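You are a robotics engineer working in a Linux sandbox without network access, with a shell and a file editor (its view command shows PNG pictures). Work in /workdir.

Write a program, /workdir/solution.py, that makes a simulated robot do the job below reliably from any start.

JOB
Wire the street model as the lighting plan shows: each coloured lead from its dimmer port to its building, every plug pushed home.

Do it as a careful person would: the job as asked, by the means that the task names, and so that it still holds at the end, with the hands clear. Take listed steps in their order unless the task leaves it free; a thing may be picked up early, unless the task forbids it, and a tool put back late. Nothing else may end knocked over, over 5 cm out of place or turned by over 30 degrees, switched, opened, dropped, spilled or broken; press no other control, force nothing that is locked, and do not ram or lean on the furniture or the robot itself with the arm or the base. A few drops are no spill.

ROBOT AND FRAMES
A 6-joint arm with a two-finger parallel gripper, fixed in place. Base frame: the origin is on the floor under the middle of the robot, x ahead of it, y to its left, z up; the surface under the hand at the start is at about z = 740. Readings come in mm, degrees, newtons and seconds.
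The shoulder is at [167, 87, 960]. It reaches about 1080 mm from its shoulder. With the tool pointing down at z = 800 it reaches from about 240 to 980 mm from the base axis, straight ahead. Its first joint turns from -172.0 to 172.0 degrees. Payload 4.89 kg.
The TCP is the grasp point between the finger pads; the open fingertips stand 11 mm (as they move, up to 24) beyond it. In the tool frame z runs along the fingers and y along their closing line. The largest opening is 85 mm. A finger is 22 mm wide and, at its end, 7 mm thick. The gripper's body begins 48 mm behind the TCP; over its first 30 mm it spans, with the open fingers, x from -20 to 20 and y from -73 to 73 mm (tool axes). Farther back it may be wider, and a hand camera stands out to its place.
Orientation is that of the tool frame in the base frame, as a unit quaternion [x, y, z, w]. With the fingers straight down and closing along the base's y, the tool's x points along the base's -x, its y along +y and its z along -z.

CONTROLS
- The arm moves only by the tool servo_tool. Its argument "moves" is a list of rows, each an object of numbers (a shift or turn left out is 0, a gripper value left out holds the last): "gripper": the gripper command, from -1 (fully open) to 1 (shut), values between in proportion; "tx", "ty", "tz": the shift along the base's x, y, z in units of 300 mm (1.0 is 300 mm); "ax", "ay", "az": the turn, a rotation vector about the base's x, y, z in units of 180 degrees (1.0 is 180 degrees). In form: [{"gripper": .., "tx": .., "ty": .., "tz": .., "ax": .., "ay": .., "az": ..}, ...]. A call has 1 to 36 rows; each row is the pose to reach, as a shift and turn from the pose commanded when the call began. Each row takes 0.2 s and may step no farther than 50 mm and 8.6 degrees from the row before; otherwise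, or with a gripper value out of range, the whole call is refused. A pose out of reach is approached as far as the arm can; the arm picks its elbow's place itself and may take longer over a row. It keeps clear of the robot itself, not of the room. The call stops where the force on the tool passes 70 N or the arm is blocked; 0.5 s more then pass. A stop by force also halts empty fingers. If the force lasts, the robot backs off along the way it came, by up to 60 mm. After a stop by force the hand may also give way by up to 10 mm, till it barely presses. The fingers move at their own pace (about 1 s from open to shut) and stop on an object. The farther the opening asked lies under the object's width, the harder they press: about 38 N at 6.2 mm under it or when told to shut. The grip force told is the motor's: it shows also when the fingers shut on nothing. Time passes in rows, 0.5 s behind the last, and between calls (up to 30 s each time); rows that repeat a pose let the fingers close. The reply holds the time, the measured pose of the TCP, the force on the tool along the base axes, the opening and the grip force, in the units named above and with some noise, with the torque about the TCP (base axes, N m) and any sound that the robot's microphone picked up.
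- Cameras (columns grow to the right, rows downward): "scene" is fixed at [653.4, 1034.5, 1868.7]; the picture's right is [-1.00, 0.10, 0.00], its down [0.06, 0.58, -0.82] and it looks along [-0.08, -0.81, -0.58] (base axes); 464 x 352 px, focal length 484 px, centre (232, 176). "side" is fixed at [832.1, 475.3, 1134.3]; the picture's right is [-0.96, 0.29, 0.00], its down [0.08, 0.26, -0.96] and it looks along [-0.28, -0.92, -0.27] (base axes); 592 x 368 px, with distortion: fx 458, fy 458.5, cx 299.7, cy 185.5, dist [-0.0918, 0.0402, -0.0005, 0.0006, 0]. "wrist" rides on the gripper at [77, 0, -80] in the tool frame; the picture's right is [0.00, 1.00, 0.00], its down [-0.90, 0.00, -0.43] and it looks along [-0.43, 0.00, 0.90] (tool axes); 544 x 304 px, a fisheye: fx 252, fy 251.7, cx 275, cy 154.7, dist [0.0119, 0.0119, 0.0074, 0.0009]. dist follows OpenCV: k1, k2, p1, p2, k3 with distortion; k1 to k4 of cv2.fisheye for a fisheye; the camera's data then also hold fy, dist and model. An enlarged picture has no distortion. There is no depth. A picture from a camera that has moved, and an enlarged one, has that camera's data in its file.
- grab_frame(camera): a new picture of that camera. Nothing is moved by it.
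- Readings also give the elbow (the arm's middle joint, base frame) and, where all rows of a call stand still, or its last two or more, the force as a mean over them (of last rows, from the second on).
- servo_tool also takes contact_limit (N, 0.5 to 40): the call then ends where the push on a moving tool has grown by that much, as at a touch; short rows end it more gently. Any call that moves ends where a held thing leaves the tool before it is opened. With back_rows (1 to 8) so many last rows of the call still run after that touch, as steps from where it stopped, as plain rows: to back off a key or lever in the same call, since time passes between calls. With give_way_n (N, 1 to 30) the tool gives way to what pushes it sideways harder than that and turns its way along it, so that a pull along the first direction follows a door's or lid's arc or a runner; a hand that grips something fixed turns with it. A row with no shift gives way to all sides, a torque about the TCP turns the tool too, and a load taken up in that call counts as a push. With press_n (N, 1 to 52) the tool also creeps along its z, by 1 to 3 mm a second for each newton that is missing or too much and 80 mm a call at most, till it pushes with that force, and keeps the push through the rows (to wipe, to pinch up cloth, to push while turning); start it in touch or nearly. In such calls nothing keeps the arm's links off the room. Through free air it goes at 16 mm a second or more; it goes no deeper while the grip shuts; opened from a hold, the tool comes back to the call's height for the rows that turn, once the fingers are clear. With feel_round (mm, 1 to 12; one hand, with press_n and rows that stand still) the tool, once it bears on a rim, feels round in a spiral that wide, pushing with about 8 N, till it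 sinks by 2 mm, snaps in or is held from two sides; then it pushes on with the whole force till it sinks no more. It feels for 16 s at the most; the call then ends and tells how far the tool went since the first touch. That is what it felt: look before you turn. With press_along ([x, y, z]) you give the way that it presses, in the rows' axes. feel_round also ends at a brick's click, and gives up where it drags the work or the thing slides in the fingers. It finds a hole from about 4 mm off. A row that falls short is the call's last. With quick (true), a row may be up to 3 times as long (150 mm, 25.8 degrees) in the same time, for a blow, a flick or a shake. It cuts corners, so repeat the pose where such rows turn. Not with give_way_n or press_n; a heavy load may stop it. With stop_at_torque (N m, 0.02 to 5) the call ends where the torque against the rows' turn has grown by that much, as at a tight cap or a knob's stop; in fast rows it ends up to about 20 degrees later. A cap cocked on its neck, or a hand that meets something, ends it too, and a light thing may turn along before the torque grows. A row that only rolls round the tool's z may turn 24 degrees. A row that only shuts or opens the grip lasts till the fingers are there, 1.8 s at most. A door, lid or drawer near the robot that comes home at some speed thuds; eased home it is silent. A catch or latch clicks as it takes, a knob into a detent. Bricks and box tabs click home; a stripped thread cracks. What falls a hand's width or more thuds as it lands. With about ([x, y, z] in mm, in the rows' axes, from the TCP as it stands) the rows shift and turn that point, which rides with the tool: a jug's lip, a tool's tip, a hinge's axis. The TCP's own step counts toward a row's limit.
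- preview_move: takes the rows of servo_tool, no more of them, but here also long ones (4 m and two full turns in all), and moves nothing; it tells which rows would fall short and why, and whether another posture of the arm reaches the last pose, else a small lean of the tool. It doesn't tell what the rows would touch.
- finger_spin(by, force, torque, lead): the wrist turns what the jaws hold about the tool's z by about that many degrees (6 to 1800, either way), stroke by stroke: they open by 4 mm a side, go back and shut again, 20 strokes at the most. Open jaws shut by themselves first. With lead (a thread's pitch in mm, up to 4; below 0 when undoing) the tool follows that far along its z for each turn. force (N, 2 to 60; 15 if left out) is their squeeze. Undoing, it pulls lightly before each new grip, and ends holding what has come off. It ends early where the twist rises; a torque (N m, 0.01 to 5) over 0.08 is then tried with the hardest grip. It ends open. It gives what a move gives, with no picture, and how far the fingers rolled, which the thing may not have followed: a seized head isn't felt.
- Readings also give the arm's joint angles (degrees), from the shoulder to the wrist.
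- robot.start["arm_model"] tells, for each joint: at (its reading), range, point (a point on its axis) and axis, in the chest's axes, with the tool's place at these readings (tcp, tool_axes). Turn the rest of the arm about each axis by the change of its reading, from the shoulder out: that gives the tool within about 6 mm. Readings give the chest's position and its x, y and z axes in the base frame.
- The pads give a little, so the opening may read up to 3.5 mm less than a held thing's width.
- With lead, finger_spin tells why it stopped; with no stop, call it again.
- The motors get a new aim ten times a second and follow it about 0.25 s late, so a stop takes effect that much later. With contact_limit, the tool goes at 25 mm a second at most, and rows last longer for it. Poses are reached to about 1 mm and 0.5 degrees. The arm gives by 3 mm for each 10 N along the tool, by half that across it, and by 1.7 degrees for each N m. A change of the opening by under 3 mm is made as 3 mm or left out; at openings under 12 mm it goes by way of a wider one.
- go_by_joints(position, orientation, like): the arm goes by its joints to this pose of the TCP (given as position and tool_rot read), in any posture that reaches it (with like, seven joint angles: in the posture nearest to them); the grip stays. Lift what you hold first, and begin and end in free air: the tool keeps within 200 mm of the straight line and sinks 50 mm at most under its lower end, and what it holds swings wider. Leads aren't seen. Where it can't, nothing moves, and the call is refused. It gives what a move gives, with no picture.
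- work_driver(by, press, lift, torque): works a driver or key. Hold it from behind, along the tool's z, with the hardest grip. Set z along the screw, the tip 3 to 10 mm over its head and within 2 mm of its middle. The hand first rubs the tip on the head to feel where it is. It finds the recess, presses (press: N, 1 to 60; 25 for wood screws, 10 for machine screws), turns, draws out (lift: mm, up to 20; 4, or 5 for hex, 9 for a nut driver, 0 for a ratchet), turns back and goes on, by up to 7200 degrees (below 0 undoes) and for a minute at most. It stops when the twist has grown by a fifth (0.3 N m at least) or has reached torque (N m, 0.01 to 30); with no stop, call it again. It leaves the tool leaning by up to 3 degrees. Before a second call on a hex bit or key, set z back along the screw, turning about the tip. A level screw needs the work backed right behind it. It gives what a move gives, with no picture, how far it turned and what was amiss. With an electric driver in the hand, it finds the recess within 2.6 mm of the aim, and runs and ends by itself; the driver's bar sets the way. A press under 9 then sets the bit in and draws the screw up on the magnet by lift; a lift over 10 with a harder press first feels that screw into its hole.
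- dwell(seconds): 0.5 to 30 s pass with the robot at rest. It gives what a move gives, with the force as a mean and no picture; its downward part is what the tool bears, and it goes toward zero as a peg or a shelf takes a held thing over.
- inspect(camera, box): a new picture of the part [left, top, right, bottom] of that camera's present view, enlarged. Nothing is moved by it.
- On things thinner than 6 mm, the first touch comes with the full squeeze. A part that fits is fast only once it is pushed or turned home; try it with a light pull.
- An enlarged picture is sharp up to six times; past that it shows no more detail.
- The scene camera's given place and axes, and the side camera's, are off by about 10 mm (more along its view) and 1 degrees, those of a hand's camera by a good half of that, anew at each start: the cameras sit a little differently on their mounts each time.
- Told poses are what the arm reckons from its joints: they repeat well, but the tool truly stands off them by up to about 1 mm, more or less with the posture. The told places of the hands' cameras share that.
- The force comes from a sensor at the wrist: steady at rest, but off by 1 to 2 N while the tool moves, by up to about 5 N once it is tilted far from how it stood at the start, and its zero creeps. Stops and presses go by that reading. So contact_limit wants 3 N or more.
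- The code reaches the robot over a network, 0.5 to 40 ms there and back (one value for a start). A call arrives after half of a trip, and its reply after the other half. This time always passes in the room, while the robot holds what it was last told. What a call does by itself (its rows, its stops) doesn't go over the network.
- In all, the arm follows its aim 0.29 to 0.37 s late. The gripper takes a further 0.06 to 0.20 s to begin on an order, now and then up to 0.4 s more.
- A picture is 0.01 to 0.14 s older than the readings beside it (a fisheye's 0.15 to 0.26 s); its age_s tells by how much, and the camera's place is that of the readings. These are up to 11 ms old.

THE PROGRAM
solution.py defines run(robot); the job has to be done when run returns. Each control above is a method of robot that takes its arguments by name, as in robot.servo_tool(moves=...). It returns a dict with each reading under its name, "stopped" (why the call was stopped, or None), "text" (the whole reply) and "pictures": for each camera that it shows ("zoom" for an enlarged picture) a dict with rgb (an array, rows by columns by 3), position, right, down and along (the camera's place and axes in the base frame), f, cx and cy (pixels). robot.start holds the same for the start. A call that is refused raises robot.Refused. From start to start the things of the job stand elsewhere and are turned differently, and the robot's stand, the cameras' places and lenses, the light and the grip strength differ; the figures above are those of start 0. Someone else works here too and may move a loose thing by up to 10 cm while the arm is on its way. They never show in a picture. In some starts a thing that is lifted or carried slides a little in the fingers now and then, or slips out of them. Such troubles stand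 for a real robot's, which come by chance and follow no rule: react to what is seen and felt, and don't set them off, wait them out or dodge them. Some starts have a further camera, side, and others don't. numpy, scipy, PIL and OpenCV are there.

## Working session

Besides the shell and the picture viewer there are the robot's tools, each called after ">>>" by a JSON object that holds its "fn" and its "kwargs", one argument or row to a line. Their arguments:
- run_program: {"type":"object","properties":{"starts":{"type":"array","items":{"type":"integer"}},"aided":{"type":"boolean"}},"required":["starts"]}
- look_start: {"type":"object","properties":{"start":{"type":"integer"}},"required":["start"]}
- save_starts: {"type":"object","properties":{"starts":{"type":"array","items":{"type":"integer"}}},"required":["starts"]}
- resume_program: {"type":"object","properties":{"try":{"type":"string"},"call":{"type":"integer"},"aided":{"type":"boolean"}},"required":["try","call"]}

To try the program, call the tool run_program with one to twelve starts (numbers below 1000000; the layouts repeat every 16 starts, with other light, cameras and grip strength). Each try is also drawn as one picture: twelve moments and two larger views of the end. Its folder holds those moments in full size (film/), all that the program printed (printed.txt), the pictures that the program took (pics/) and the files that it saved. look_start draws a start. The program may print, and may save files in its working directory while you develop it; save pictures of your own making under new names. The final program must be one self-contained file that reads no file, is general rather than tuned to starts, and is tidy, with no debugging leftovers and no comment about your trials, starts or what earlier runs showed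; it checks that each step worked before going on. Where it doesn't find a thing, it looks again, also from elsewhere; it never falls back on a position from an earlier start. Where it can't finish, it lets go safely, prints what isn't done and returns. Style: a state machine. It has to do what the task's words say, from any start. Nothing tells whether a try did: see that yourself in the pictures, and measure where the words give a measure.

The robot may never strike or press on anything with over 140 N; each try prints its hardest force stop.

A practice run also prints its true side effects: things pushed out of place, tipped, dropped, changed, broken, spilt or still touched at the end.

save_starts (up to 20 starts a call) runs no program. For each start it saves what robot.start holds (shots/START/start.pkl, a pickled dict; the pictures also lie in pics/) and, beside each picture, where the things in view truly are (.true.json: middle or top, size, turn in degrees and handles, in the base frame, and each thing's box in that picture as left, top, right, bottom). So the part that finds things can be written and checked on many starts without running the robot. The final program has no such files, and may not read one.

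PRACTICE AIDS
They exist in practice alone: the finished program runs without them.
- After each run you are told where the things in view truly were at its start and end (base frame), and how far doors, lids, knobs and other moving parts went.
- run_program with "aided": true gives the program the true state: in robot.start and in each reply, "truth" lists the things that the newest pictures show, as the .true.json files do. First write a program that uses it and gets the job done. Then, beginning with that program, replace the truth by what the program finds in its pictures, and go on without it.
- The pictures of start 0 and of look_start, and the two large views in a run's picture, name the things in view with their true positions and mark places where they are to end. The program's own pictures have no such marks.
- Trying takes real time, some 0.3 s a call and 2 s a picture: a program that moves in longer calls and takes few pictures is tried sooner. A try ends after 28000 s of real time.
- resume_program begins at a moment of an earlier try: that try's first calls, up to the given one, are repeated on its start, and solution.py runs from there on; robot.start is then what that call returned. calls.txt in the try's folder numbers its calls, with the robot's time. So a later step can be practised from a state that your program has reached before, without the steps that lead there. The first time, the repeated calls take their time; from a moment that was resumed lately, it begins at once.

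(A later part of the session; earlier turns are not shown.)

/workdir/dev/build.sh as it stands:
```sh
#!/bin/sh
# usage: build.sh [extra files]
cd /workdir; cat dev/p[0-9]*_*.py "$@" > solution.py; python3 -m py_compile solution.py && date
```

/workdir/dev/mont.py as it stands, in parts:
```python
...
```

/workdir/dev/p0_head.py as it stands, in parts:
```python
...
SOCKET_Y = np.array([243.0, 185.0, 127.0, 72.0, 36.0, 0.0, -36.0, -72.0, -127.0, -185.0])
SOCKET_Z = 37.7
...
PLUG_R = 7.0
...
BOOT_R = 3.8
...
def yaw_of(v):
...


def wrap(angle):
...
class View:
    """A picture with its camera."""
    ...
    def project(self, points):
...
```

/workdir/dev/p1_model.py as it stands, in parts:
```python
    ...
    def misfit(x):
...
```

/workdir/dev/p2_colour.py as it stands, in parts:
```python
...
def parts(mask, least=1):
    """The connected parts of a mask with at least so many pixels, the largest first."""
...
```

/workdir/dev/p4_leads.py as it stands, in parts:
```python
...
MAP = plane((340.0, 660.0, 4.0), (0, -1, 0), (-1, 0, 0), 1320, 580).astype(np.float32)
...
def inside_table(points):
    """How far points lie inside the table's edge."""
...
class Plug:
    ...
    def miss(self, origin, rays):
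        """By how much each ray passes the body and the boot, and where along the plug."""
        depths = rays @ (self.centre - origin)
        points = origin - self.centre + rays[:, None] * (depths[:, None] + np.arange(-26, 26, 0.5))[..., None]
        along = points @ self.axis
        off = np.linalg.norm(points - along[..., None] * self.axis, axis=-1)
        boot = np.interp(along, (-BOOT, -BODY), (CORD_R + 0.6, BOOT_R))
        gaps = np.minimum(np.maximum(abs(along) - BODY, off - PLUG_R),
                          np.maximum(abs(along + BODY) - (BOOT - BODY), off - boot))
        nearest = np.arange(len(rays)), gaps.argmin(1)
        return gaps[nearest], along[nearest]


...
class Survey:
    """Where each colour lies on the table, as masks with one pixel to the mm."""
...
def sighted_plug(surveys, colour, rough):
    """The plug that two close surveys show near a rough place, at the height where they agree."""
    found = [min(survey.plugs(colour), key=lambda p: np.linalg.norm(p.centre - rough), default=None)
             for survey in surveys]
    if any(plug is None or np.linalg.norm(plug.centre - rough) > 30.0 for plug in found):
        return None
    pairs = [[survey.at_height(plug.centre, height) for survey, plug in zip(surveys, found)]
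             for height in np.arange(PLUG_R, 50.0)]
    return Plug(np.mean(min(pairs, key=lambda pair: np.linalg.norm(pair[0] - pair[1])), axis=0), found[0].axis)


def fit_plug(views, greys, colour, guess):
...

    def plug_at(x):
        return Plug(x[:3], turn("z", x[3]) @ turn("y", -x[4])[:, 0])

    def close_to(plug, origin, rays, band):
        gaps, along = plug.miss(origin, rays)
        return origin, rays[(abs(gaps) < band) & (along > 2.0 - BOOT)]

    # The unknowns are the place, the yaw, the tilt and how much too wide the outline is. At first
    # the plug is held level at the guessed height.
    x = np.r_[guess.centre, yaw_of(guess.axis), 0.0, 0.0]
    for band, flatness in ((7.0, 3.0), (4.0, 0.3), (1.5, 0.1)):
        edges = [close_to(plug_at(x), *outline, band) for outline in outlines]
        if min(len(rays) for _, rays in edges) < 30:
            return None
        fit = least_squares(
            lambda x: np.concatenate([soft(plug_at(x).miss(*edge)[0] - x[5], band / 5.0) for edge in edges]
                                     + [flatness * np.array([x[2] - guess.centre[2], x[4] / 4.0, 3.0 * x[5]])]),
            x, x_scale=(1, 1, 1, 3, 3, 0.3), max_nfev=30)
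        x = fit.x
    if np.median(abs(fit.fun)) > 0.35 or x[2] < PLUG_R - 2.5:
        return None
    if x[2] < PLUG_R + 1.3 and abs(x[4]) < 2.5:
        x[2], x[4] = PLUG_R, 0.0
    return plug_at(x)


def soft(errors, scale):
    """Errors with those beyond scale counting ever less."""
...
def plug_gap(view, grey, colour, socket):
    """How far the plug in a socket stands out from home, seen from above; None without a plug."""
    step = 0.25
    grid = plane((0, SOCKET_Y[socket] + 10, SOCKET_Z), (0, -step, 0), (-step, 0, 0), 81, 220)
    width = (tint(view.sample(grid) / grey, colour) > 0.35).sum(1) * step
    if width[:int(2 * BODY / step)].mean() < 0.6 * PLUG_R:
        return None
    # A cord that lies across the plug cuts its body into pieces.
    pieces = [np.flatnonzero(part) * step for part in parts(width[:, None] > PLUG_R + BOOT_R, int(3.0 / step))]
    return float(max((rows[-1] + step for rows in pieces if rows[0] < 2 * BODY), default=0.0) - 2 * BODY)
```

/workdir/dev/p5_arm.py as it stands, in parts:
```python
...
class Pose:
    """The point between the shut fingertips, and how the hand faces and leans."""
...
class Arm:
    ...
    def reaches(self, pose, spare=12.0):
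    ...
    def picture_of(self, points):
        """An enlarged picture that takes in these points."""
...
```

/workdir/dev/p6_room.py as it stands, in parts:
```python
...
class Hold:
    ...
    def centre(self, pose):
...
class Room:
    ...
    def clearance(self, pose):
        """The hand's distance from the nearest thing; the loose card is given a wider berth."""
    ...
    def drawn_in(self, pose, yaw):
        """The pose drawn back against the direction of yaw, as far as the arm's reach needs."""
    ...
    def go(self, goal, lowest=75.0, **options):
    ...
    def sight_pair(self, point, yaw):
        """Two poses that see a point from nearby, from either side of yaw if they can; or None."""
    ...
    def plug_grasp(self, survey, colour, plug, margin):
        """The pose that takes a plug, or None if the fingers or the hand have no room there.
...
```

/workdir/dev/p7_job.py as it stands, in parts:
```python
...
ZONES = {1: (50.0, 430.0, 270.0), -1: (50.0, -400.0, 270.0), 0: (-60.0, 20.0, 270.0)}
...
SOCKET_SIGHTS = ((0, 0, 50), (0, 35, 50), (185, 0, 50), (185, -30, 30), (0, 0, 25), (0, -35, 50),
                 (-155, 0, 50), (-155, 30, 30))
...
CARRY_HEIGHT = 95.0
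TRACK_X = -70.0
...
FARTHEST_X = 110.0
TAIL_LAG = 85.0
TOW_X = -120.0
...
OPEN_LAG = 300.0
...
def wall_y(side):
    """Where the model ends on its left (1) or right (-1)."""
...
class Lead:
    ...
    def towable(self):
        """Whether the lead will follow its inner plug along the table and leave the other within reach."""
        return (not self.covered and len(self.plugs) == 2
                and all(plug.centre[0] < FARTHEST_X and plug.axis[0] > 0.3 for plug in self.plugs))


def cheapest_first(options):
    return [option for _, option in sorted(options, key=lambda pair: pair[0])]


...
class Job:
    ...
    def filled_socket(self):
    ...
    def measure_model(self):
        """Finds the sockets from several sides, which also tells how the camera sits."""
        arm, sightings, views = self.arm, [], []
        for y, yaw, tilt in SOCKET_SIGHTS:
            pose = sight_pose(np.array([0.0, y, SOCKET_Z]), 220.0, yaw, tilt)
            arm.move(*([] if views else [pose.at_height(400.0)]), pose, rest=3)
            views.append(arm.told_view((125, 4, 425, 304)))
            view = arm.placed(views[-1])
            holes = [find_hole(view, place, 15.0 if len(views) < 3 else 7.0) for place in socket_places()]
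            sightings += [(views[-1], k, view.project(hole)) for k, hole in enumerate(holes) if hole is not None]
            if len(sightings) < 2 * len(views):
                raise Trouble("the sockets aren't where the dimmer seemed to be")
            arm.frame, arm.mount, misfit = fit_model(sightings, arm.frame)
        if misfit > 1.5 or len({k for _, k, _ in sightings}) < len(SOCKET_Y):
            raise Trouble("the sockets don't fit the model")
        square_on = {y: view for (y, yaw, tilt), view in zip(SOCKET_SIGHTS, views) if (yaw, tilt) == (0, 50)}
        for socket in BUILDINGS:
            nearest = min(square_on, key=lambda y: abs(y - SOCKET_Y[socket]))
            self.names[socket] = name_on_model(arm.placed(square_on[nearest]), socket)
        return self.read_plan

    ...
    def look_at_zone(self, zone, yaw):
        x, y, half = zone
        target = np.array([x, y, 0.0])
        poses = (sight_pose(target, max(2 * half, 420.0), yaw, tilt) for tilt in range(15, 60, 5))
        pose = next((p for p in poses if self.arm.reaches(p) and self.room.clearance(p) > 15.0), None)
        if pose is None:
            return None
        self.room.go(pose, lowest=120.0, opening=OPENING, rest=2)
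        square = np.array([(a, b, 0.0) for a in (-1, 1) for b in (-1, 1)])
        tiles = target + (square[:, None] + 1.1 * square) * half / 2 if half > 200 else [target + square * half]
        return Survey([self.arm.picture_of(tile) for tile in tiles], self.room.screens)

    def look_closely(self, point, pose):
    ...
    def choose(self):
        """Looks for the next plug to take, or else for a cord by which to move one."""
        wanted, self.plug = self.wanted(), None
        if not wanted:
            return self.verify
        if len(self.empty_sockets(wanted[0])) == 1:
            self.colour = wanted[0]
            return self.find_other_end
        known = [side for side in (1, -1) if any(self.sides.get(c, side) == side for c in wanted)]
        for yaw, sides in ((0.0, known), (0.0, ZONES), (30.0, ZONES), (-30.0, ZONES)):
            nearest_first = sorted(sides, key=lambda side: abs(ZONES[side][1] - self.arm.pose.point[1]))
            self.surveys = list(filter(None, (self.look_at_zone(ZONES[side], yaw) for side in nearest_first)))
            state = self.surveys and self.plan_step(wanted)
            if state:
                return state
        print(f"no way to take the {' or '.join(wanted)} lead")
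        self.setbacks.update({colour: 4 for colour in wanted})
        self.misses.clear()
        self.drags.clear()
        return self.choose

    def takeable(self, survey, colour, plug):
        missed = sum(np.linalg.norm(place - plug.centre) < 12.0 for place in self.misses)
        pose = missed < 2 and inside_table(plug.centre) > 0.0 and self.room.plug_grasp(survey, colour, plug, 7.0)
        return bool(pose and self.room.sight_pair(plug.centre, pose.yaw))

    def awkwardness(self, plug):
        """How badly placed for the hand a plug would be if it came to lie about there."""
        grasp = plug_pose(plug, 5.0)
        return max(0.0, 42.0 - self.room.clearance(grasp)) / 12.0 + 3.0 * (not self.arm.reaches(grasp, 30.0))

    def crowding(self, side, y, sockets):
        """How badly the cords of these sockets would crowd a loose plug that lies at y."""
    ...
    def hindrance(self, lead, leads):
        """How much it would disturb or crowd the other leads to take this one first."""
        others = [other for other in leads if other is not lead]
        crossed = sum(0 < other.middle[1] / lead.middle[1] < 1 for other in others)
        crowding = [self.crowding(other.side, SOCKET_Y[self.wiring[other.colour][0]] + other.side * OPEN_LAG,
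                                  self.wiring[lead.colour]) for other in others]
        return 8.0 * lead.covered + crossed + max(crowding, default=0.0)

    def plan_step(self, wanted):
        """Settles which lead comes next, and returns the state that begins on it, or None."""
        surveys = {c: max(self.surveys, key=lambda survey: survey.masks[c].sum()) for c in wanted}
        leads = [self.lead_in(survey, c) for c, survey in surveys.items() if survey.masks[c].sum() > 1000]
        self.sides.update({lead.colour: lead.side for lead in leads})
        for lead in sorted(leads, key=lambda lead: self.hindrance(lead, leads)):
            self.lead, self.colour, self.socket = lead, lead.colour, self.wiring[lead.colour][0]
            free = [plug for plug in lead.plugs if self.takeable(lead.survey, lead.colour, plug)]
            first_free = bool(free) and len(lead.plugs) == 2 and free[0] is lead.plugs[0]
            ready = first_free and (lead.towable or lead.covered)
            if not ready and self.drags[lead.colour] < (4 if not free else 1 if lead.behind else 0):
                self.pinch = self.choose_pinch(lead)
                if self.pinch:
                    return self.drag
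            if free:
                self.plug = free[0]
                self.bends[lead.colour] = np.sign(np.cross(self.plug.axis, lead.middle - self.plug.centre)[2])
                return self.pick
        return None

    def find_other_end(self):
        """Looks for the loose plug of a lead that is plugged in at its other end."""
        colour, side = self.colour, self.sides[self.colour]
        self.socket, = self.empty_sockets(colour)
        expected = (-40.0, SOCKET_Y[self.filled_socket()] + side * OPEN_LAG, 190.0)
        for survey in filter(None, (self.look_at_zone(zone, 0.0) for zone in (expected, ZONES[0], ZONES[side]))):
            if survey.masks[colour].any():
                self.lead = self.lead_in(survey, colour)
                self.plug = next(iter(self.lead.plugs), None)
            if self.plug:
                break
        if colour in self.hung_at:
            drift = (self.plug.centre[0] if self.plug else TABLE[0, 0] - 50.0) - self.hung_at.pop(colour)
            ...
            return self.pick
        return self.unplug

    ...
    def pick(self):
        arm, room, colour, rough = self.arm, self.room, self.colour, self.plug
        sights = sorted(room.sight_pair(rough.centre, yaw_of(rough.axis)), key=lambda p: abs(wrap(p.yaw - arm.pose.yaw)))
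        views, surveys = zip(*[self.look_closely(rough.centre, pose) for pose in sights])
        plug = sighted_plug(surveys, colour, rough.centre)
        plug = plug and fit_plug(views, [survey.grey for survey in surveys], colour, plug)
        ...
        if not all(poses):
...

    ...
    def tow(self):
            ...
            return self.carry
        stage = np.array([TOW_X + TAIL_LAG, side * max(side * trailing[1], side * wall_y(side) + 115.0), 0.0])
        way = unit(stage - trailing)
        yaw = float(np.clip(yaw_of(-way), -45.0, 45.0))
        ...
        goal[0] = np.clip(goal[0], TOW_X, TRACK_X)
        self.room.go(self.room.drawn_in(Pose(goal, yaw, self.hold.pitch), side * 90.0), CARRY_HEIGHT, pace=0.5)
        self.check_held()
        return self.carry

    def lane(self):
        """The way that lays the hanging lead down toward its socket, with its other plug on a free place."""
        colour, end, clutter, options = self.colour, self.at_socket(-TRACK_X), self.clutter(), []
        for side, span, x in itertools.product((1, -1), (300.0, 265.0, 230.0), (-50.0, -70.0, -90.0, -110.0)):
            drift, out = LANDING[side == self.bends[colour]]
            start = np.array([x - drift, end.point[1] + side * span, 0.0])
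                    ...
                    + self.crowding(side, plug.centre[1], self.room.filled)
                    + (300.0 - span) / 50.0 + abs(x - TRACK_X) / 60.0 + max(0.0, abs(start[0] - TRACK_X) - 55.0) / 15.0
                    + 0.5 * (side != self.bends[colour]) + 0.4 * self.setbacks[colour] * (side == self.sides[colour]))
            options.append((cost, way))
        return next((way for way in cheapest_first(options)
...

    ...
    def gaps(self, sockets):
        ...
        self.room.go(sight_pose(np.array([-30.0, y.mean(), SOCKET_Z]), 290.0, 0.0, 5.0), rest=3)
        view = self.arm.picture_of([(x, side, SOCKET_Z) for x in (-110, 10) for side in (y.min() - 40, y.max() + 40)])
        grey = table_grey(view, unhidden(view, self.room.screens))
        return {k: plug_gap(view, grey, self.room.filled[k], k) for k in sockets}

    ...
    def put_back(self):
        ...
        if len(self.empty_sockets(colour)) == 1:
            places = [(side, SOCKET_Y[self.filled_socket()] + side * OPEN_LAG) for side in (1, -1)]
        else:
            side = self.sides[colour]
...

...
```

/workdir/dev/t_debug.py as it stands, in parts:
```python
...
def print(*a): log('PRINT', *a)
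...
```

```bash
cd /workdir && cat dev/p5_arm.py dev/p6_room.py; cat dev/t_debug.py; cat dev/brief.sh
```

```text
# ---------------------------------------------------------------- the arm

TIP = 23.5
CAMERA_AT = np.array([77.0, 0.0, -80.0 - TIP])
CLEAR_SIGHT = 16.0
GIVE_PER_N = 0.3


class Trouble(Exception):
    """A step didn't work."""


@dataclass(frozen=True)
class Pose:
    """The point between the shut fingertips, and how the hand faces and leans."""
    point: np.ndarray
    yaw: float
    pitch: float

    @property
    def axes(self):
        return tool_axes(self.yaw, self.pitch)

    @property
    def vector(self):
        return np.r_[self.point, self.yaw, self.pitch]

    def shifted(self, by):
        return Pose(self.point + by, self.yaw, self.pitch)

    def at_height(self, z):
        return self.shifted((z - self.point[2]) * UP)


def sight_pose(target, distance, yaw, tilt):
    """The pose that sees target from a distance, looking along yaw and tilt off the vertical."""
    sight = heading(yaw) * math.sin(math.radians(tilt)) - UP * math.cos(math.radians(tilt))
    pitch = tilt - CLEAR_SIGHT
    return Pose(target - distance * sight - tool_axes(yaw, pitch) @ CAMERA_AT, yaw, pitch)


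class Arm:
    """Moves the hand and takes pictures, all in the frame that it is given."""

    def __init__(self, robot):
        self.robot = robot
        self.frame = Frame((0.0, 0.0, TABLE_Z), 0.0)
        self.mount = np.zeros(6)
        self.reading = robot.start
        self.aim_tcp, self.aim_axes = self.measured_tool()
        model = robot.start["arm_model"]
        points = np.array(model["point"], float)
        sideways = np.array(model["axis"][1], float)
        flat = points - np.outer(points @ sideways, sideways)
        self.shoulder = np.array(robot.start["chest position"], float) + points[0]
        self.side_offset = float((points[5] - points[0]) @ sideways)
        self.span = np.linalg.norm(flat[3] - flat[1]) + np.linalg.norm(flat[4] - flat[3])
        self.wrist_link, self.hand_length = abs(np.array(model["axis"])[5:] @ (model["tcp"] - points[5]))
        self.wrist_lens = View(robot.start["pictures"]["wrist"])

    def measured_tool(self):
        return (np.array(self.reading["position"], float),
                Rotation.from_quat(self.reading["tool_rot"]).as_matrix())

    def as_pose(self, tcp, axes):
        point = self.frame.from_base(tcp + TIP * axes[:, 2])
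        axes = self.frame.axes.T @ axes
        yaw = self.unwound(point, yaw_of(axes[:, 1]) - 90.0)
        return Pose(point, yaw, math.degrees(math.atan2(axes[:, 2] @ heading(yaw), -axes[2, 2])))

    def as_tool(self, pose):
        axes = self.frame.axes @ pose.axes
        return self.frame.to_base(pose.point) - TIP * axes[:, 2], axes

    @property
    def pose(self):
        """The pose that was last asked for."""
        return self.as_pose(self.aim_tcp, self.aim_axes)

    @property
    def measured(self):
        return self.as_pose(*self.measured_tool())

    @property
    def gap(self):
        return self.reading["finger_gap"]

    @property
    def force(self):
        return np.array(self.reading["wrist_force"]) @ self.frame.axes

    def outward(self, point):
        """The yaw of the arm's plane when the hand is at point."""
        reach = self.frame.to_base(point) - self.shoulder
        lean = math.asin(min(self.side_offset / max(np.hypot(*reach[:2]), 1.0), 1.0))
        return yaw_of(reach) - math.degrees(lean) - self.frame.yaw

    def unwound(self, point, yaw):
        """The same yaw, counted as the last joint has it."""
        return self.outward(point) + wrap(yaw - self.outward(point))

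    def reaches(self, pose, spare=12.0):
        tcp, axes = self.as_tool(pose)
        wrist = tcp - self.hand_length * axes[:, 2]
        outward = self.outward(self.frame.from_base(wrist))
        sideways = heading(outward + self.frame.yaw + 90.0)
        link = unit(np.cross(axes[:, 2], sideways))
        stretch = np.linalg.norm(wrist - self.side_offset * sideways - self.wrist_link * link
                                 - self.shoulder)
        return (230.0 < stretch < self.span - spare and np.hypot(*tcp[:2]) > 300.0
                and abs(wrap(pose.yaw - outward)) < 162.0 and abs(outward + self.frame.yaw) < 103.0)

    def path_through(self, poses, times):
        """The poses at these times (0 to 1) on the straight ways from each pose to the next."""
        knots, stamps = self.schedule(poses)
        rows = [np.interp(np.asarray(times) * stamps[-1], stamps, column) for column in knots.T]
        return [Pose(row[:3], row[3], row[4]) for row in np.transpose(rows)]

    def schedule(self, poses):
        """The poses as vectors, and the seconds after which each is reached at full speed."""
        knots = np.array([Pose(p.point, self.unwound(p.point, p.yaw), p.pitch).vector for p in poses])
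        steps = np.diff(knots, axis=0)
        times = np.maximum(np.linalg.norm(steps[:, :3], axis=1) / 200.0,
                           np.hypot(steps[:, 3], steps[:, 4]) / 36.0)
        return knots, np.r_[0.0, np.cumsum(times + 1e-6)]

    def move(self, *poses, pace=1.0, opening=None, rest=1):
        """Goes smoothly through poses in free air."""
        poses = (self.pose, *poses)
        duration = self.schedule(poses)[1][-1] / pace
        calls = math.ceil(duration / 5.4)
        count = math.ceil(duration / calls / 0.2)
        speeds = np.convolve(np.ones(count), np.ones(min(5, count)))
        for part in range(calls):
            path = self.path_through(poses, (part + np.cumsum(speeds) / speeds.sum()) / calls)
            stopped = self.follow(path + path[-1:] * (rest if part == calls - 1 else 0), opening)
            if stopped:
                raise Trouble(f"the arm was stopped: {stopped}")
        if np.linalg.norm(self.measured_tool()[0] - self.aim_tcp) > 2.5:
            self.aim_tcp, self.aim_axes = self.measured_tool()
            self.follow([poses[-1]] * (rest + 1))

    def move_exactly(self, pose):
        """Goes to pose, and then makes up for what the joints fell short."""
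        self.move(pose, pace=0.5)
        self.follow([self.pose.shifted(pose.point - self.measured.point)] * 2)

    def feel(self, by, step, limit):
        """Shifts the hand in short steps. Returns whether it was stopped on the way."""
        count = math.ceil(np.linalg.norm(by) / step)
        return bool(self.follow([self.pose.shifted(by * (k + 1) / count) for k in range(count)],
                                contact_limit=limit))

    def ease_off(self, free_force):
        """Gives way until the hand feels no more force than it did in free air."""
        for _ in range(4):
            load = self.force - free_force
            if np.linalg.norm(load) < 2.5:
                break
            self.follow([self.pose.shifted(GIVE_PER_N * load * (1.0, 0.5, 1.0))] * 2)
        self.aim_tcp, self.aim_axes = self.measured_tool()

    def rows(self, path):
        rows = []
        for tcp, axes in map(self.as_tool, path):
            shift = (tcp - self.aim_tcp) / 300.0
            twist = Rotation.from_matrix(axes @ self.aim_axes.T).as_rotvec() / math.pi
            rows.append(dict(zip(("tx", "ty", "tz", "ax", "ay", "az"), map(float, [*shift, *twist]))))
        return rows

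    def follow(self, path, opening=None, **options):
        """One call of the servo. Returns why it ended early or fell short, or None."""
        rows = self.rows(path)
        if opening is not None:
            rows[0]["gripper"] = self.grip_command(opening)
        self.reading = self.robot.servo_tool(moves=rows, **options)
        stopped = self.reading["stopped"] or ("out of reach" if "out of reach" in self.reading["text"] else None)
        self.aim_tcp, self.aim_axes = self.measured_tool() if stopped else self.as_tool(path[-1])
        return stopped

    def heard_snap(self):
        return "snap" in self.reading["text"] or "click" in self.reading["text"]

    @staticmethod
    def grip_command(opening):
        return float(np.clip(1.0 - opening / 42.5, -1.0, 1.0))

    def grip(self, opening):
        self.reading = self.robot.servo_tool(moves=[{"gripper": self.grip_command(opening)}])
        return self.gap

    def told_view(self, box):
        return View(self.robot.inspect(camera="wrist", box=[int(round(b)) for b in box])["pictures"]["zoom"])

    def placed(self, view):
        """A view as the robot told it, brought to where the camera truly was."""
        return view.corrected(self.mount).seen_in(self.frame)

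    def wide_view(self):
        return View(self.robot.grab_frame(camera="wrist")["pictures"]["wrist"])

    def lens(self):
        """The wrist camera's whole view as it stands, without a new picture."""
        tcp, axes = self.measured_tool()
        start_axes = Rotation.from_quat(self.robot.start["tool_rot"]).as_matrix()
        view = copy.copy(self.wrist_lens)
        view.place = tcp + axes @ start_axes.T @ (view.place - self.robot.start["position"])
        view.axes = view.axes @ start_axes @ axes.T
        return self.placed(view)

    def picture_of(self, points):
        """An enlarged picture that takes in these points."""
        lens = self.lens()
        pixels = lens.project(points).reshape(-1, 2)
        low = np.clip(pixels.min(0), 0, lens.size - 50)
        high = np.clip(pixels.max(0), low + 50, lens.size)
        return self.placed(self.told_view([*low, *high]))


# ---------------------------------------------------------------- room for the hand

OPENING = 25.0
FINGER_HALF_WIDTH = 11.0
FINGER_THICKNESS = 7.0
GRIP_BEHIND = 3.0


def hand_outline():
    """Points on the slightly open gripper and its camera, in tool axes from the fingertips."""
    half = OPENING / 2
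    levels = np.array([(0, 11, half + 7), (37, 11, half + 14), (48, 20, half + 31), (92, 20, 66),
                       (112, 20, 66)])
    square = np.array([(u, v) for u in np.linspace(-1, 1, 5) for v in np.linspace(-1, 1, 9)
                       if max(abs(u), abs(v)) == 1])
    ring = np.array([heading(angle)[:2] for angle in range(0, 360, 24)])
    slices = [(square * [np.interp(h, levels[:, 0], levels[:, k]) for k in (1, 2)], h)
              for h in range(0, 113, 8)]
    slices += [(ring * (42 if h < 230 else 62), h) for h in range(95, 300, 15)]
    slices += [(square * (24, 24) + CAMERA_AT[:2], -CAMERA_AT[2] + h) for h in (-14, 5, 24)]
    return np.vstack([np.c_[outline, np.full(len(outline), -h)] for outline, h in slices])


HAND = hand_outline()


@dataclass(frozen=True)
class Hold:
    """Where a plug sits in the hand (tool axes), and the pitch that makes it level."""
    offset: np.ndarray
    pitch: float

    @staticmethod
    def of(plug, pose):
        offset = (plug.centre - pose.point) @ pose.axes * (1.0, 0.0, 1.0)
        return Hold(offset, pose.pitch - math.degrees(math.asin(plug.axis[2])))

    def pose_for(self, centre, yaw=0.0):
        return Pose(centre - tool_axes(yaw, self.pitch) @ self.offset, yaw, self.pitch)

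    def centre(self, pose):
        return pose.point + pose.axes @ self.offset


def plug_pose(plug, pitch, floor=1.2):
    """The pose that takes a plug by its body, as deep in the fingers as the floor allows."""
    grip = plug.centre - GRIP_BEHIND * plug.axis
    fingers = tool_axes(yaw_of(plug.axis), pitch)[:, 2]
    lowest = floor + FINGER_HALF_WIDTH * abs(math.sin(math.radians(pitch)))
    depth = min((grip[2] - lowest) / -fingers[2], PLUG_R)
    return Pose(grip + depth * fingers, yaw_of(plug.axis), pitch)


class Room:
    """What the hand has to keep clear of, and the poses and ways that do so."""

    def __init__(self, arm):
        self.arm = arm
        self.model = [Solid(*box) for box in MODEL_BOXES]
        self.card = Solid((135, -400, 0), (450, 400, 270))
        self.filled = {}

    @property
    def solids(self):
        plugs = [Solid((-BODY - BOOT, SOCKET_Y[k] - PLUG_R, SOCKET_Z - PLUG_R),
                       (0, SOCKET_Y[k] + PLUG_R, SOCKET_Z + PLUG_R)) for k in self.filled]
        return [*self.model, *plugs, self.card]

    @property
    def screens(self):
        """The corners of all that may hide the table from the camera: the solids and both fingers."""
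        pose = self.arm.measured
        finger = np.array([(x * width, self.arm.gap / 2 + y, -h) for x in (-1, 1)
                           for h, width, thickness in ((-2, 13, 10), (48, 20, 36)) for y in (-2, thickness)])
        return [*(solid.corners(3.0) for solid in self.solids),
                *(pose.point + (finger * (1, side, 1)) @ pose.axes.T for side in (-1, 1))]

    def clearance(self, pose):
        """The hand's distance from the nearest thing; the loose card is given a wider berth."""
        points = pose.point + HAND @ pose.axes.T
        return min(solid.distance(points).min() - 15.0 * (solid is self.card) for solid in self.solids)

    def drawn_in(self, pose, yaw):
        """The pose drawn back against the direction of yaw, as far as the arm's reach needs."""
        poses = (pose.shifted(-pull * heading(yaw)) for pull in range(0, 300, 15))
        return next(filter(self.arm.reaches, poses), pose)

    def over(self, pose, height):
        """The pose raised to a height, and drawn in toward the robot if need be."""
        return self.drawn_in(pose.at_height(max(height, pose.point[2])), self.arm.outward(pose.point))

    def passable(self, poses):
        least = min(10.0, self.clearance(poses[0]) - 1.0, self.clearance(poses[-1]) - 1.0)
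        count = math.ceil(self.arm.schedule(poses)[1][-1] / 0.1)
        return all(self.arm.reaches(pose, 2.0) and self.clearance(pose) >= least
                   for pose in self.arm.path_through(poses, (np.arange(count) + 1) / count))

    def route(self, start, goal, lowest=75.0):
        """The poses of a clear way from start to goal, or None."""
        for height in (lowest, 190.0, 300.0):
            for first, second in ((height, height), (height, lowest), (lowest, height)):
                way = [self.over(start, first), self.over(goal, second), goal]
                if self.passable([start, *way]):
                    return way
        return None

    def go(self, goal, lowest=75.0, **options):
        way = self.route(self.arm.pose, goal, lowest)
        if way is None:
            raise Trouble("there is no clear way for the hand")
        self.arm.move(*way, **options)

    def close_sights(self, point, yaw):
        """The poses that see a point from nearby, with their costs, the cheapest first."""
        options = [(abs(turned) + tilt, sight_pose(point, distance, yaw + turned, tilt))
                   for turned in (0, -35, 35, -70, 70) for tilt, distance in ((22, 200), (36, 230))]
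        return [(cost, pose) for cost, pose in options
                if self.arm.reaches(pose) and self.clearance(pose) > 10.0]

    def sight_pair(self, point, yaw):
        """Two poses that see a point from nearby, from either side of yaw if they can; or None."""
        options = self.close_sights(point, yaw)

        def baseline(pair):
            first, second = (pose.point + pose.axes @ CAMERA_AT for _, pose in pair)
            return abs((first - second) @ heading(yaw + 90))

        pairs = [pair for pair in itertools.combinations(options, 2) if baseline(pair) > 35.0]
        if not pairs:
            return None
        best = max(pairs, key=lambda pair: min(baseline(pair), 80.0) - 0.2 * (pair[0][0] + pair[1][0]))
        return [pose for _, pose in best]

    def can_take(self, pose, margin):
        """Whether the hand can come down to a pose on the table."""
        return (self.arm.reaches(pose, 8.0 + margin) and self.arm.reaches(pose.at_height(35.0))
                and self.clearance(pose) > margin and self.passable([pose, self.over(pose, 190.0)]))

    def plug_grasp(self, survey, colour, plug, margin):
        """The pose that takes a plug, or None if the fingers or the hand have no room there.

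        Where cords lie beside the plug, the fingertips stay above them.
        """
        place = survey.at_height(plug.centre - GRIP_BEHIND * plug.axis, MAP[0, 0, 2])
        yaw, tilt = yaw_of(plug.axis), math.degrees(math.asin(plug.axis[2]))
        beside = (PLUG_R + 5, OPENING / 2 + FINGER_THICKNESS + 1)
        own = np.split(patch(survey.masks[colour], place, yaw, BODY, (PLUG_R + 3, PLUG_R + 7)), 2, axis=1)
        covered = (patch(survey.others(colour), place, yaw, BODY - 2, (0, 4)).sum() > 10
                   or min(side.sum() for side in own) > 8)
        if covered or patch(survey.bodies, place, yaw, FINGER_HALF_WIDTH, beside).sum() > 20:
            return None
        if (patch(survey.others(colour), place, yaw, FINGER_HALF_WIDTH + 1, (0, beside[1])).sum() > 8
                or patch(survey.masks[colour], place, yaw, FINGER_HALF_WIDTH, beside).sum() > 25):
            poses = [plug_pose(plug, np.clip(0.0, tilt - 5.0, tilt + 25.0), 2 * CORD_R + 0.4)]
        else:
            poses = [plug_pose(plug, np.clip(lean, tilt - 5.0, tilt + 25.0)) for lean in (5.0, 0.0, 14.0)]
        return next((pose for pose in poses if self.can_take(pose, margin)), None)

    def cord_grasp(self, survey, colour, places, directions, margin):
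        """The pose that pinches the cord at the first of these places that has room, or None."""
        others, outer = survey.others(colour), OPENING / 2 + FINGER_THICKNESS + 2
        for (place, direction), askew in itertools.product(zip(places, directions), (0, -20, 20, -35, 35)):
            yaw = yaw_of(direction) + askew
            if (inside_table(place) < 20.0
                    or patch(others, place, yaw, FINGER_HALF_WIDTH + 2, (0, outer)).any()
                    or patch(survey.bodies, place, yaw, FINGER_HALF_WIDTH + 15, (0, outer)).any()
                    or patch(survey.masks[colour], place, yaw, FINGER_HALF_WIDTH, (11, outer)).any()):
                continue
            for facing in sorted((yaw, yaw + 180.0), key=lambda y: abs(wrap(y - self.arm.outward(place)))):
                pose = Pose(place * (1, 1, 0), facing, 0.0)
                if self.can_take(pose, margin):
                    return pose
        return None


# ---- development logging
import pickle, time, traceback
np.set_printoptions(precision=1, suppress=True, linewidth=200)
_log = open('log.txt', 'w', buffering=1)
_print = print
def print(*a): log('PRINT', *a)
def log(*a): _print(*a, file=_log)
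def _wrap(cls, name, after=None, before=None):
    f = getattr(cls, name)
    def g(self, *a, **k):
        if before: before(self, *a, **k)
        r = f(self, *a, **k)
        if after: after(self, r, *a, **k)
        return r
    g.__name__ = name
    setattr(cls, name, g)
J = []
_n = [0]
def truth_plugs(reply, colour):
    F = J[0].arm.frame
    return [(F.from_base(t['centre']).round(0).tolist(), round(wrap(t['yaw'] + 90 - F.yaw)), t.get('tilt')) for t in reply.get('truth') or [] if t['name'] == f'{colour} plug']
class Spy:
    def __init__(s, r): s.r = r; s.start = r.start; s.Refused = r.Refused; s.last = {}; s.calls = 0; s.pic = 0
    def __getattr__(s, n):
        f = getattr(s.r, n)
        def g(**k):
            r = f(**k); s.calls += 1
            if r.get('pictures'): s.last = r
            if n == 'servo_tool':
                odd = [l for l in r['text'].split('\n') if l.split(':')[0] not in ('t', 'position', 'tool_rot', 'wrist_force', 'wrist_torque', 'finger_gap', 'grasp_force', 'joint angles', 'elbow', 'chest position', 'chest axes') and not l.startswith(('joints allow', 'wrist_force', 'mean', 'stops so far'))]
                if odd or r['stopped'] or len(k) > 1:
                    a = J[0].arm; keep = a.reading; a.reading = r
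                    log(f'    #{s.calls}', {q: v for q, v in k.items() if q not in ('moves', 'press_along')}, a.measured.point, 'F', a.force, 'gap', a.gap, odd)
                    a.reading = keep
            return r
        return g
def _state(name):
    def before(self): log(f"{name} #{self.arm.robot.calls} t={self.arm.reading['t']:.0f}", self.colour, self.socket, 'at', self.arm.pose.vector.round(0), 'gap', self.arm.gap)
    _wrap(Job, name, before=before)
for _s in 'find_model read_plan choose drag pick tow hoist put_back carry plug_in verify withdraw set_down finish press_home unplug find_other_end'.split(): _state(_s)
def _save(tag, **d):
    _n[0] += 1
    pickle.dump(d, open(f'd{_n[0]:03d}_{tag}.pkl', 'wb')); return _n[0]
def _pack(v):
    d = dict(v.__dict__); d['rgb'] = cv2.imencode('.png', d['rgb'])[1]; return d
def _room(job): return dict(frame=(job.arm.frame.origin, job.arm.frame.yaw), card=(job.room.card.frame.origin, job.room.card.frame.yaw), filled=dict(job.room.filled), colour=job.colour)
def _survey(self, r, views, solids):
    job = J[0]
    n = _save('survey', views=[_pack(v) for v in views], screens=solids, **_room(job))
    log(f'  survey d{n}', len(views), {c: [(p.centre[:2].round().tolist(), round(yaw_of(p.axis))) for p in self.plugs(c)] for c in job.wanted() if self.masks[c].sum() > 200})
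_wrap(Survey, '__init__', _survey)
_fit = fit_plug
def fit_plug(views, greys, colour, guess):
    p = _fit(views, greys, colour, guess)
    log('  fit', p and (p.centre, round(yaw_of(p.axis), 1), round(math.degrees(math.asin(p.axis[2])), 1)), 'truth', truth_plugs(J[0].arm.robot.last, colour))
    return p
_fm = fit_model
_last = []
def fit_model(s, f):
    r = _fm(s, f); _last[:] = [len(s), r[0].origin, r[0].yaw, r[1], r[2]]; return r
_wrap(Job, 'measure_model', lambda self, r: log('  model', *_last))
_wrap(Job, 'gaps', lambda self, r, s: log('  gaps', r, truth_plugs(self.arm.robot.last, self.colour)))
_wrap(Job, 'drag', lambda self, r: log('  dragged', self.pinch.vector, 'hand', self.arm.pose.vector))
_wrap(Job, 'hindrance', lambda self, r, lead, leads: log('  hindrance', lead.colour, round(float(r), 1)))
def _inhand(self, *a):
    v = self.arm.placed(self.arm.told_view((205, 164, 345, 304)))
    m = self.arm.measured
    n = _save('hand', view=_pack(v), pose=m.vector, hold=(self.hold.offset, self.hold.pitch), socket=self.socket, **_room(self))
    log(f'  inhand d{n}', self.hold.offset, round(self.hold.pitch, 1), 'centre', self.hold.centre(m), 'truth', truth_plugs(self.arm.robot.last, self.colour))
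_wrap(Job, 'carry', lambda self, r: _inhand(self))
_wrap(Arm, 'ease_off', lambda self, r, f: log('    eased', self.force - f, J[0].hold and J[0].hold.centre(self.measured)))
def run(robot):
    job = Job(Spy(robot)); J.append(job)
    try: job.run()
    except SystemExit: _print('EXIT')
    except Exception:
        log(traceback.format_exc()); _print('CRASH', traceback.format_exc()[-300:])
    _print('filled', len(job.room.filled), dict(job.setbacks), 'cpu', round(time.process_time()))
_wrap(Job, 'lane', lambda self, r: log('  lane', r and r[0].point, 'bend', self.bends[self.colour]))
#!/bin/sh
# usage: brief.sh run-prefix : the notable lines of each log
for d in /workdir/runs/$1*; do echo "== $(basename $d)"; python3 - $d/log.txt ${2:-200} <<'P'
import sys,re
line=''; seen=set()
for l in open(sys.argv[1]):
    l=l.rstrip().split('; the commanded pose')[0]
    m=re.match(r'(drag|unplug|put_back|hoist|press_home|reseat|nudge) #(\d+) t=\d+ (\w+)',l)
    if m:
        if l not in seen: line+=f' {m[1]}#{m[2]}:{m[3]}'
        seen.add(l); continue
    m=re.match(r'  gaps \{([3-7]): ([^,]*)\} (.*)',l)
    if m:
        far=[p for p in eval(m[3]) if abs(p[0][2]-38)>3]
        line+=f' [{m[1]}:{" ".join("%d,%d,%d"%tuple(p[0]) for p in far)}]'; continue
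    if re.search(r'^PRINT|press_n|Error|heard: (?!snap|pop)|left the',l) and (line or l not in seen):
        if line: print(line); line=''
        print('   ',l.strip()[:int(sys.argv[2])]); seen.add(l)
print(line)
P
done
```

```bash
cd /workdir && python3 - <<'P'
import re
def sub(f, a, b):
    s = open(f).read()
    assert s.count(a) == 1, (f, a, s.count(a))
    open(f, 'w').write(s.replace(a, b))

f='dev/p4_leads.py'
sub(f, """        points = origin - self.centre + rays[:, None] * (depths[:, None] + np.arange(-26, 26, 0.5))[..., None]
""", """        steps = depths[:, None] + np.arange(-26, 26, 0.5)
        points = origin - self.centre + rays[:, None] * steps[..., None]
""")
sub(f, """    return Plug(np.mean(min(pairs, key=lambda pair: np.linalg.norm(pair[0] - pair[1])), axis=0), found[0].axis)
""", """    closest = min(pairs, key=lambda pair: np.linalg.norm(pair[0] - pair[1]))
    return Plug(np.mean(closest, axis=0), found[0].axis)
""")
sub(f, """        fit = least_squares(
            lambda x: np.concatenate([soft(plug_at(x).miss(*edge)[0] - x[5], band / 5.0) for edge in edges]
                                     + [flatness * np.array([x[2] - guess.centre[2], x[4] / 4.0, 3.0 * x[5]])]),
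            x, x_scale=(1, 1, 1, 3, 3, 0.3), max_nfev=30)
""", """        fit = least_squares(misfit, x, args=(edges, band, flatness), x_scale=(1, 1, 1, 3, 3, 0.3),
                            max_nfev=30)
""")
sub(f, """    # The unknowns are the place, the yaw""", """    def misfit(x, edges, band, flatness):
        errors = [soft(plug_at(x).miss(*edge)[0] - x[5], band / 5.0) for edge in edges]
        prior = flatness * np.array([x[2] - guess.centre[2], x[4] / 4.0, 3.0 * x[5]])
        return np.concatenate(errors + [prior])

    # The unknowns are the place, the yaw""")
sub(f, """    pieces = [np.flatnonzero(part) * step for part in parts(width[:, None] > PLUG_R + BOOT_R, int(3.0 / step))]
""", """    body = width[:, None] > PLUG_R + BOOT_R
    pieces = [np.flatnonzero(part) * step for part in parts(body, int(3.0 / step))]
""")
f='dev/p5_arm.py'
sub(f, """        stopped = self.reading["stopped"] or ("out of reach" if "out of reach" in self.reading["text"] else None)
""", """        fell_short = "out of reach" in self.reading["text"]
        stopped = self.reading["stopped"] or ("out of reach" if fell_short else None)
""")
sub(f, """        return View(self.robot.inspect(camera="wrist", box=[int(round(b)) for b in box])["pictures"]["zoom"])
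""", """        reply = self.robot.inspect(camera="wrist", box=[int(round(edge)) for edge in box])
        return View(reply["pictures"]["zoom"])
""")
f='dev/p6_room.py'
sub(f, """        finger = np.array([(x * width, self.arm.gap / 2 + y, -h) for x in (-1, 1)
                           for h, width, thickness in ((-2, 13, 10), (48, 20, 36)) for y in (-2, thickness)])
""", """        finger = np.array([(x * width, self.arm.gap / 2 + y, -h)
                           for h, width, thickness in ((-2, 13, 10), (48, 20, 36))
                           for x in (-1, 1) for y in (-2, thickness)])
""")
f='dev/p7_job.py'
sub(f, """            sightings += [(views[-1], k, view.project(hole)) for k, hole in enumerate(holes) if hole is not None]
""", """            sightings += [(views[-1], socket, view.project(hole))
                          for socket, hole in enumerate(holes) if hole is not None]
""")
sub(f, """        square_on = {y: view for (y, yaw, tilt), view in zip(SOCKET_SIGHTS, views) if (yaw, tilt) == (0, 50)}
""", """        square_on = {sight[0]: view for sight, view in zip(SOCKET_SIGHTS, views) if sight[1:] == (0, 50)}
""")
sub(f, """        square = np.array([(a, b, 0.0) for a in (-1, 1) for b in (-1, 1)])
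        tiles = target + (square[:, None] + 1.1 * square) * half / 2 if half > 200 else [target + square * half]
        return Survey([self.arm.picture_of(tile) for tile in tiles], self.room.screens)
""", """        square = half * np.array([(a, b, 0.0) for a in (-1, 1) for b in (-1, 1)])
        tiles = (square[:, None] + 1.1 * square) / 2 if half > 200 else [square]
        return Survey([self.arm.picture_of(target + tile) for tile in tiles], self.room.screens)
""")
sub(f, """            self.surveys = list(filter(None, (self.look_at_zone(ZONES[side], yaw) for side in nearest_first)))
""", """            surveys = [self.look_at_zone(ZONES[side], yaw) for side in nearest_first]
            self.surveys = [survey for survey in surveys if survey]
""")
sub(f, """        pose = missed < 2 and inside_table(plug.centre) > 0.0 and self.room.plug_grasp(survey, colour, plug, 7.0)
""", """        if missed >= 2 or inside_table(plug.centre) <= 0.0:
            return False
        pose = self.room.plug_grasp(survey, colour, plug, 7.0)
""")
sub(f, """        return max(0.0, 42.0 - self.room.clearance(grasp)) / 12.0 + 3.0 * (not self.arm.reaches(grasp, 30.0))
""", """        cramped = max(0.0, 42.0 - self.room.clearance(grasp))
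        return cramped / 12.0 + 3.0 * (not self.arm.reaches(grasp, 30.0))
""")
sub(f, """        crowding = [self.crowding(other.side, SOCKET_Y[self.wiring[other.colour][0]] + other.side * OPEN_LAG,
                                  self.wiring[lead.colour]) for other in others]
""", """        crowding = [self.crowding(other.side, resting_y(self.wiring[other.colour][0], other.side),
                                  self.wiring[lead.colour]) for other in others]
""")
sub(f, """@dataclass(frozen=True)
class Lead:""", """def resting_y(socket, side):
    \"\"\"Where a lead's loose plug comes to rest on one side, once the other is in this socket.\"\"\"
    return SOCKET_Y[socket] + side * OPEN_LAG


@dataclass(frozen=True)
class Lead:""")
sub(f, """                self.plug = free[0]
                self.bends[lead.colour] = np.sign(np.cross(self.plug.axis, lead.middle - self.plug.centre)[2])
""", """                self.plug = free[0]
                self.bends[lead.colour] = lead.bend_behind(self.plug)
""")
sub(f, """                and all(plug.centre[0] < FARTHEST_X and plug.axis[0] > 0.3 for plug in self.plugs))
""", """                and all(plug.centre[0] < FARTHEST_X and plug.axis[0] > 0.3 for plug in self.plugs))

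    def bend_behind(self, plug):
        \"\"\"Whether the cord bends to the left (1) or the right (-1) of a plug's axis.\"\"\"
        return np.sign(np.cross(plug.axis, self.middle - plug.centre)[2])
""")
sub(f, """        expected = (-40.0, SOCKET_Y[self.filled_socket()] + side * OPEN_LAG, 190.0)
        for survey in filter(None, (self.look_at_zone(zone, 0.0) for zone in (expected, ZONES[0], ZONES[side]))):
            if survey.masks[colour].any():
""", """        for zone in ((-40.0, resting_y(self.filled_socket(), side), 190.0), ZONES[0], ZONES[side]):
            survey = self.look_at_zone(zone, 0.0)
            if survey and survey.masks[colour].any():
""")
sub(f, """            places = [(side, SOCKET_Y[self.filled_socket()] + side * OPEN_LAG) for side in (1, -1)]
""", """            places = [(side, resting_y(self.filled_socket(), side)) for side in (1, -1)]
""")
sub(f, """        sights = sorted(room.sight_pair(rough.centre, yaw_of(rough.axis)), key=lambda p: abs(wrap(p.yaw - arm.pose.yaw)))
""", """        sights = sorted(room.sight_pair(rough.centre, yaw_of(rough.axis)),
                        key=lambda pose: abs(wrap(pose.yaw - arm.pose.yaw)))
""")
sub(f, """        stage = np.array([TOW_X + TAIL_LAG, side * max(side * trailing[1], side * wall_y(side) + 115.0), 0.0])
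""", """        out = max(side * trailing[1], side * wall_y(side) + 115.0)
        stage = np.array([TOW_X + TAIL_LAG, side * out, 0.0])
""")
sub(f, """        self.room.go(self.room.drawn_in(Pose(goal, yaw, self.hold.pitch), side * 90.0), CARRY_HEIGHT, pace=0.5)
""", """        pose = self.room.drawn_in(Pose(goal, yaw, self.hold.pitch), side * 90.0)
        self.room.go(pose, CARRY_HEIGHT, pace=0.5)
""")
sub(f, """        \"\"\"The way that lays the hanging lead down toward its socket, with its other plug on a free place.\"\"\"
""", """        \"\"\"The way that lays the hanging lead down toward its socket, its other plug on a free place.\"\"\"
""")
sub(f, """        for side, span, x in itertools.product((1, -1), (300.0, 265.0, 230.0), (-50.0, -70.0, -90.0, -110.0)):
""", """        for side, span, x in itertools.product((1, -1), (300, 265, 230), (-50, -70, -90, -110)):
""")
sub(f, """                    + (300.0 - span) / 50.0 + abs(x - TRACK_X) / 60.0 + max(0.0, abs(start[0] - TRACK_X) - 55.0) / 15.0
                    + 0.5 * (side != self.bends[colour]) + 0.4 * self.setbacks[colour] * (side == self.sides[colour]))
""", """                    + (OPEN_LAG - span) / 50.0 + abs(x - TRACK_X) / 60.0
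                    + max(0.0, abs(start[0] - TRACK_X) - 55.0) / 15.0
                    + 0.5 * (side != self.bends[colour])
                    + 0.4 * self.setbacks[colour] * (side == self.sides[colour]))
""")
sub(f, """        view = self.arm.picture_of([(x, side, SOCKET_Z) for x in (-110, 10) for side in (y.min() - 40, y.max() + 40)])
""", """        view = self.arm.picture_of(list(itertools.product((-110, 10), (min(y) - 40, max(y) + 40), [SOCKET_Z])))
""")
P
awk 'length>108 {print FILENAME": "FNR": "length}' dev/p*.py; grep -n "Hold.centre\|hold.centre\|\.seen\b" dev/p*.py
python3 - <<'P'
import re,ast
s=''.join(open(f).read() for f in sorted(__import__('glob').glob('/workdir/dev/p[0-9]*_*.py')))
t=ast.parse(s)
names=set()
for n in ast.walk(t):
    if isinstance(n,(ast.FunctionDef,ast.ClassDef)): names.add(n.name)
    if isinstance(n,ast.Assign):
        for x in n.targets:
            for y in ast.walk(x):
                if isinstance(y,ast.Name): names.add(y.id)
                if isinstance(y,ast.Attribute): names.add(y.attr)
    if isinstance(n,(ast.Import,ast.ImportFrom)):
        for a in n.names: names.add(a.asname or a.name)
print([n for n in names if len(re.findall(r'\b'+re.escape(n)+r'\b',s))<2])
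P
```

```text
dev/p7_job.py: 509: 111
dev/p4_leads.py:82:        self.seen = np.zeros(MAP.shape[:2], bool)
dev/p4_leads.py:96:            self.seen |= seen
[]
```

```bash
cd /workdir && grep -n "\.seen\b" dev/*.py | grep -v "^dev/p"; python3 - <<'P'
def sub(f, a, b):
    s = open(f).read()
    assert s.count(a) == 1, (f, a, s.count(a))
    open(f, 'w').write(s.replace(a, b))
sub('dev/p4_leads.py', "        self.seen = np.zeros(MAP.shape[:2], bool)\n", "")
sub('dev/p4_leads.py', "            self.seen |= seen\n", "")
sub('dev/p6_room.py', """
    def centre(self, pose):
        return pose.point + pose.axes @ self.offset
""", "")
sub('dev/t_debug.py', "J = []\n", "J = []\nHold.centre = lambda self, pose: pose.point + pose.axes @ self.offset\n")
sub('dev/p7_job.py', """        view = self.arm.picture_of(list(itertools.product((-110, 10), (min(y) - 40, max(y) + 40), [SOCKET_Z])))
""", """        corners = [(x, side, SOCKET_Z) for x in (-110, 10) for side in (y.min() - 40, y.max() + 40)]
        view = self.arm.picture_of(corners)
""")
P
dev/build.sh dev/t_debug.py
```

```text
dev/lib.py:18:    out=np.zeros(MAP.shape,np.uint8); out[S.seen]=70
dev/x_lay.py:11:    pickle.dump((d['frame'].origin,d['frame'].yaw,room.card.frame.origin,room.card.frame.yaw,[(S.masks,S.bodies,S.camera,S.seen) for S in SS]),open(f'v/lay{s%16}.pkl','wb'))
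dev/x_plan.py:12:        S=Survey.__new__(Survey); S.masks,S.bodies,S.camera,S.seen=m,b,cam,seen; job.surveys.append(S)
dev/x_relay.py:8:        d=dump(runs[-1],n); S=Survey(d['views'],d['screens']); SS.append((S.masks,S.bodies,S.camera,S.seen))
dev/x_show.py:8:        S=Survey(V,d['screens']); w=ndimage.find_objects(S.seen.astype(int))[0]
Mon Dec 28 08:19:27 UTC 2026
```

```bash
cd /workdir && cat dev/lib.py; cat dev/hoists.sh
```

```text
import glob, os, json, pickle, sys
_d=os.path.dirname(os.path.abspath(__file__))
for _f in sorted(glob.glob(_d+'/p[0-9]*_*.py')): exec(compile(open(_f).read(),_f,'exec'))
np.set_printoptions(precision=1,suppress=True,linewidth=160)
def loadview(png):
    d=json.load(open(png[:-4]+'.json')); d['rgb']=cv2.imread(png)[:,:,::-1].copy(); return View(d)
from mont import mont
def loaddata(s):
    f=glob.glob(f'/workdir/runs/01[01]_start{s}/data.pkl')
    if not f: return None
    d=pickle.load(open(f[0],'rb'))
    for k,v in d['views'].items():
        w=View.__new__(View); w.__dict__.update(v); d['views'][k]=w
    d['frame']=Frame(*d['frame'])
    return d
def bgr(a): return np.ascontiguousarray(a[:,:,::-1])
def drawsurvey(S):
    out=np.zeros(MAP.shape,np.uint8); out[S.seen]=70
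    for c,col in zip(COLOURS,((0,0,255),(255,100,0),(0,255,255),(0,200,0),(255,255,255))): out[S.masks[c]]=col
    return out
def unpack(d):
    w=View.__new__(View); w.__dict__.update(d); w.rgb=cv2.imdecode(d['rgb'],1); return w
def dump(run,n):
    d=pickle.load(open(glob.glob(f'/workdir/runs/{run}/d{n:03d}_*.pkl')[0],'rb'))
    if 'views' in d: d['views']=[unpack(v) for v in d['views']]
    if 'view' in d: d['view']=unpack(d['view'])
    class Fake:
        Refused=KeyError
        start=pickle.load(open('/workdir/shots/0/start.pkl','rb'))
    job=Job(Fake()); job.arm.frame=Frame(*d['frame']); job.room.card=Solid(*CARD_BOX,Frame(*d['card'])); job.room.filled=d['filled']
    job.wiring={c:(3+k,b) for k,(c,b) in enumerate(zip(COLOURS,(1,8,0,9,2)))}; job.colour=d['colour']; d['job']=job
    d.setdefault('screens',[s.corners(3.0) for s in job.room.solids])
    return d
#!/bin/sh
# usage: hoists.sh run-prefix : lane and landing of each hoist
python3 - /workdir/runs/$1* <<'P'
import sys,re
for d in sys.argv[1:]:
    out=[]; lane=None
    for l in open(d+'/log.txt'):
        m=re.match(r'hoist #(\d+) t=\d+ (\w+)',l)
        if m: c=m[2]+'#'+m[1]
        m=re.match(r'  lane \[(.*)\] bend (\S+)',l)
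        if m: lane=[float(v) for v in m[1].split()]; b=float(m[2])
        m=re.match(r'  gaps \{([3-7]): ([^,]*)\} (.*)',l)
        if m and lane:
            far=[p for p in eval(m[3]) if abs(p[0][2]-38)>3]
            nat='N' if b*lane[1]>0 else 'u'
            out.append(f"{c} {nat}({lane[0]:.0f},{lane[1]:.0f})->"+" ".join("(%d,%d,%d)"%tuple(p[0]) for p in far)); lane=None
    print(d.split('/')[-1],' '.join(out))
P
```

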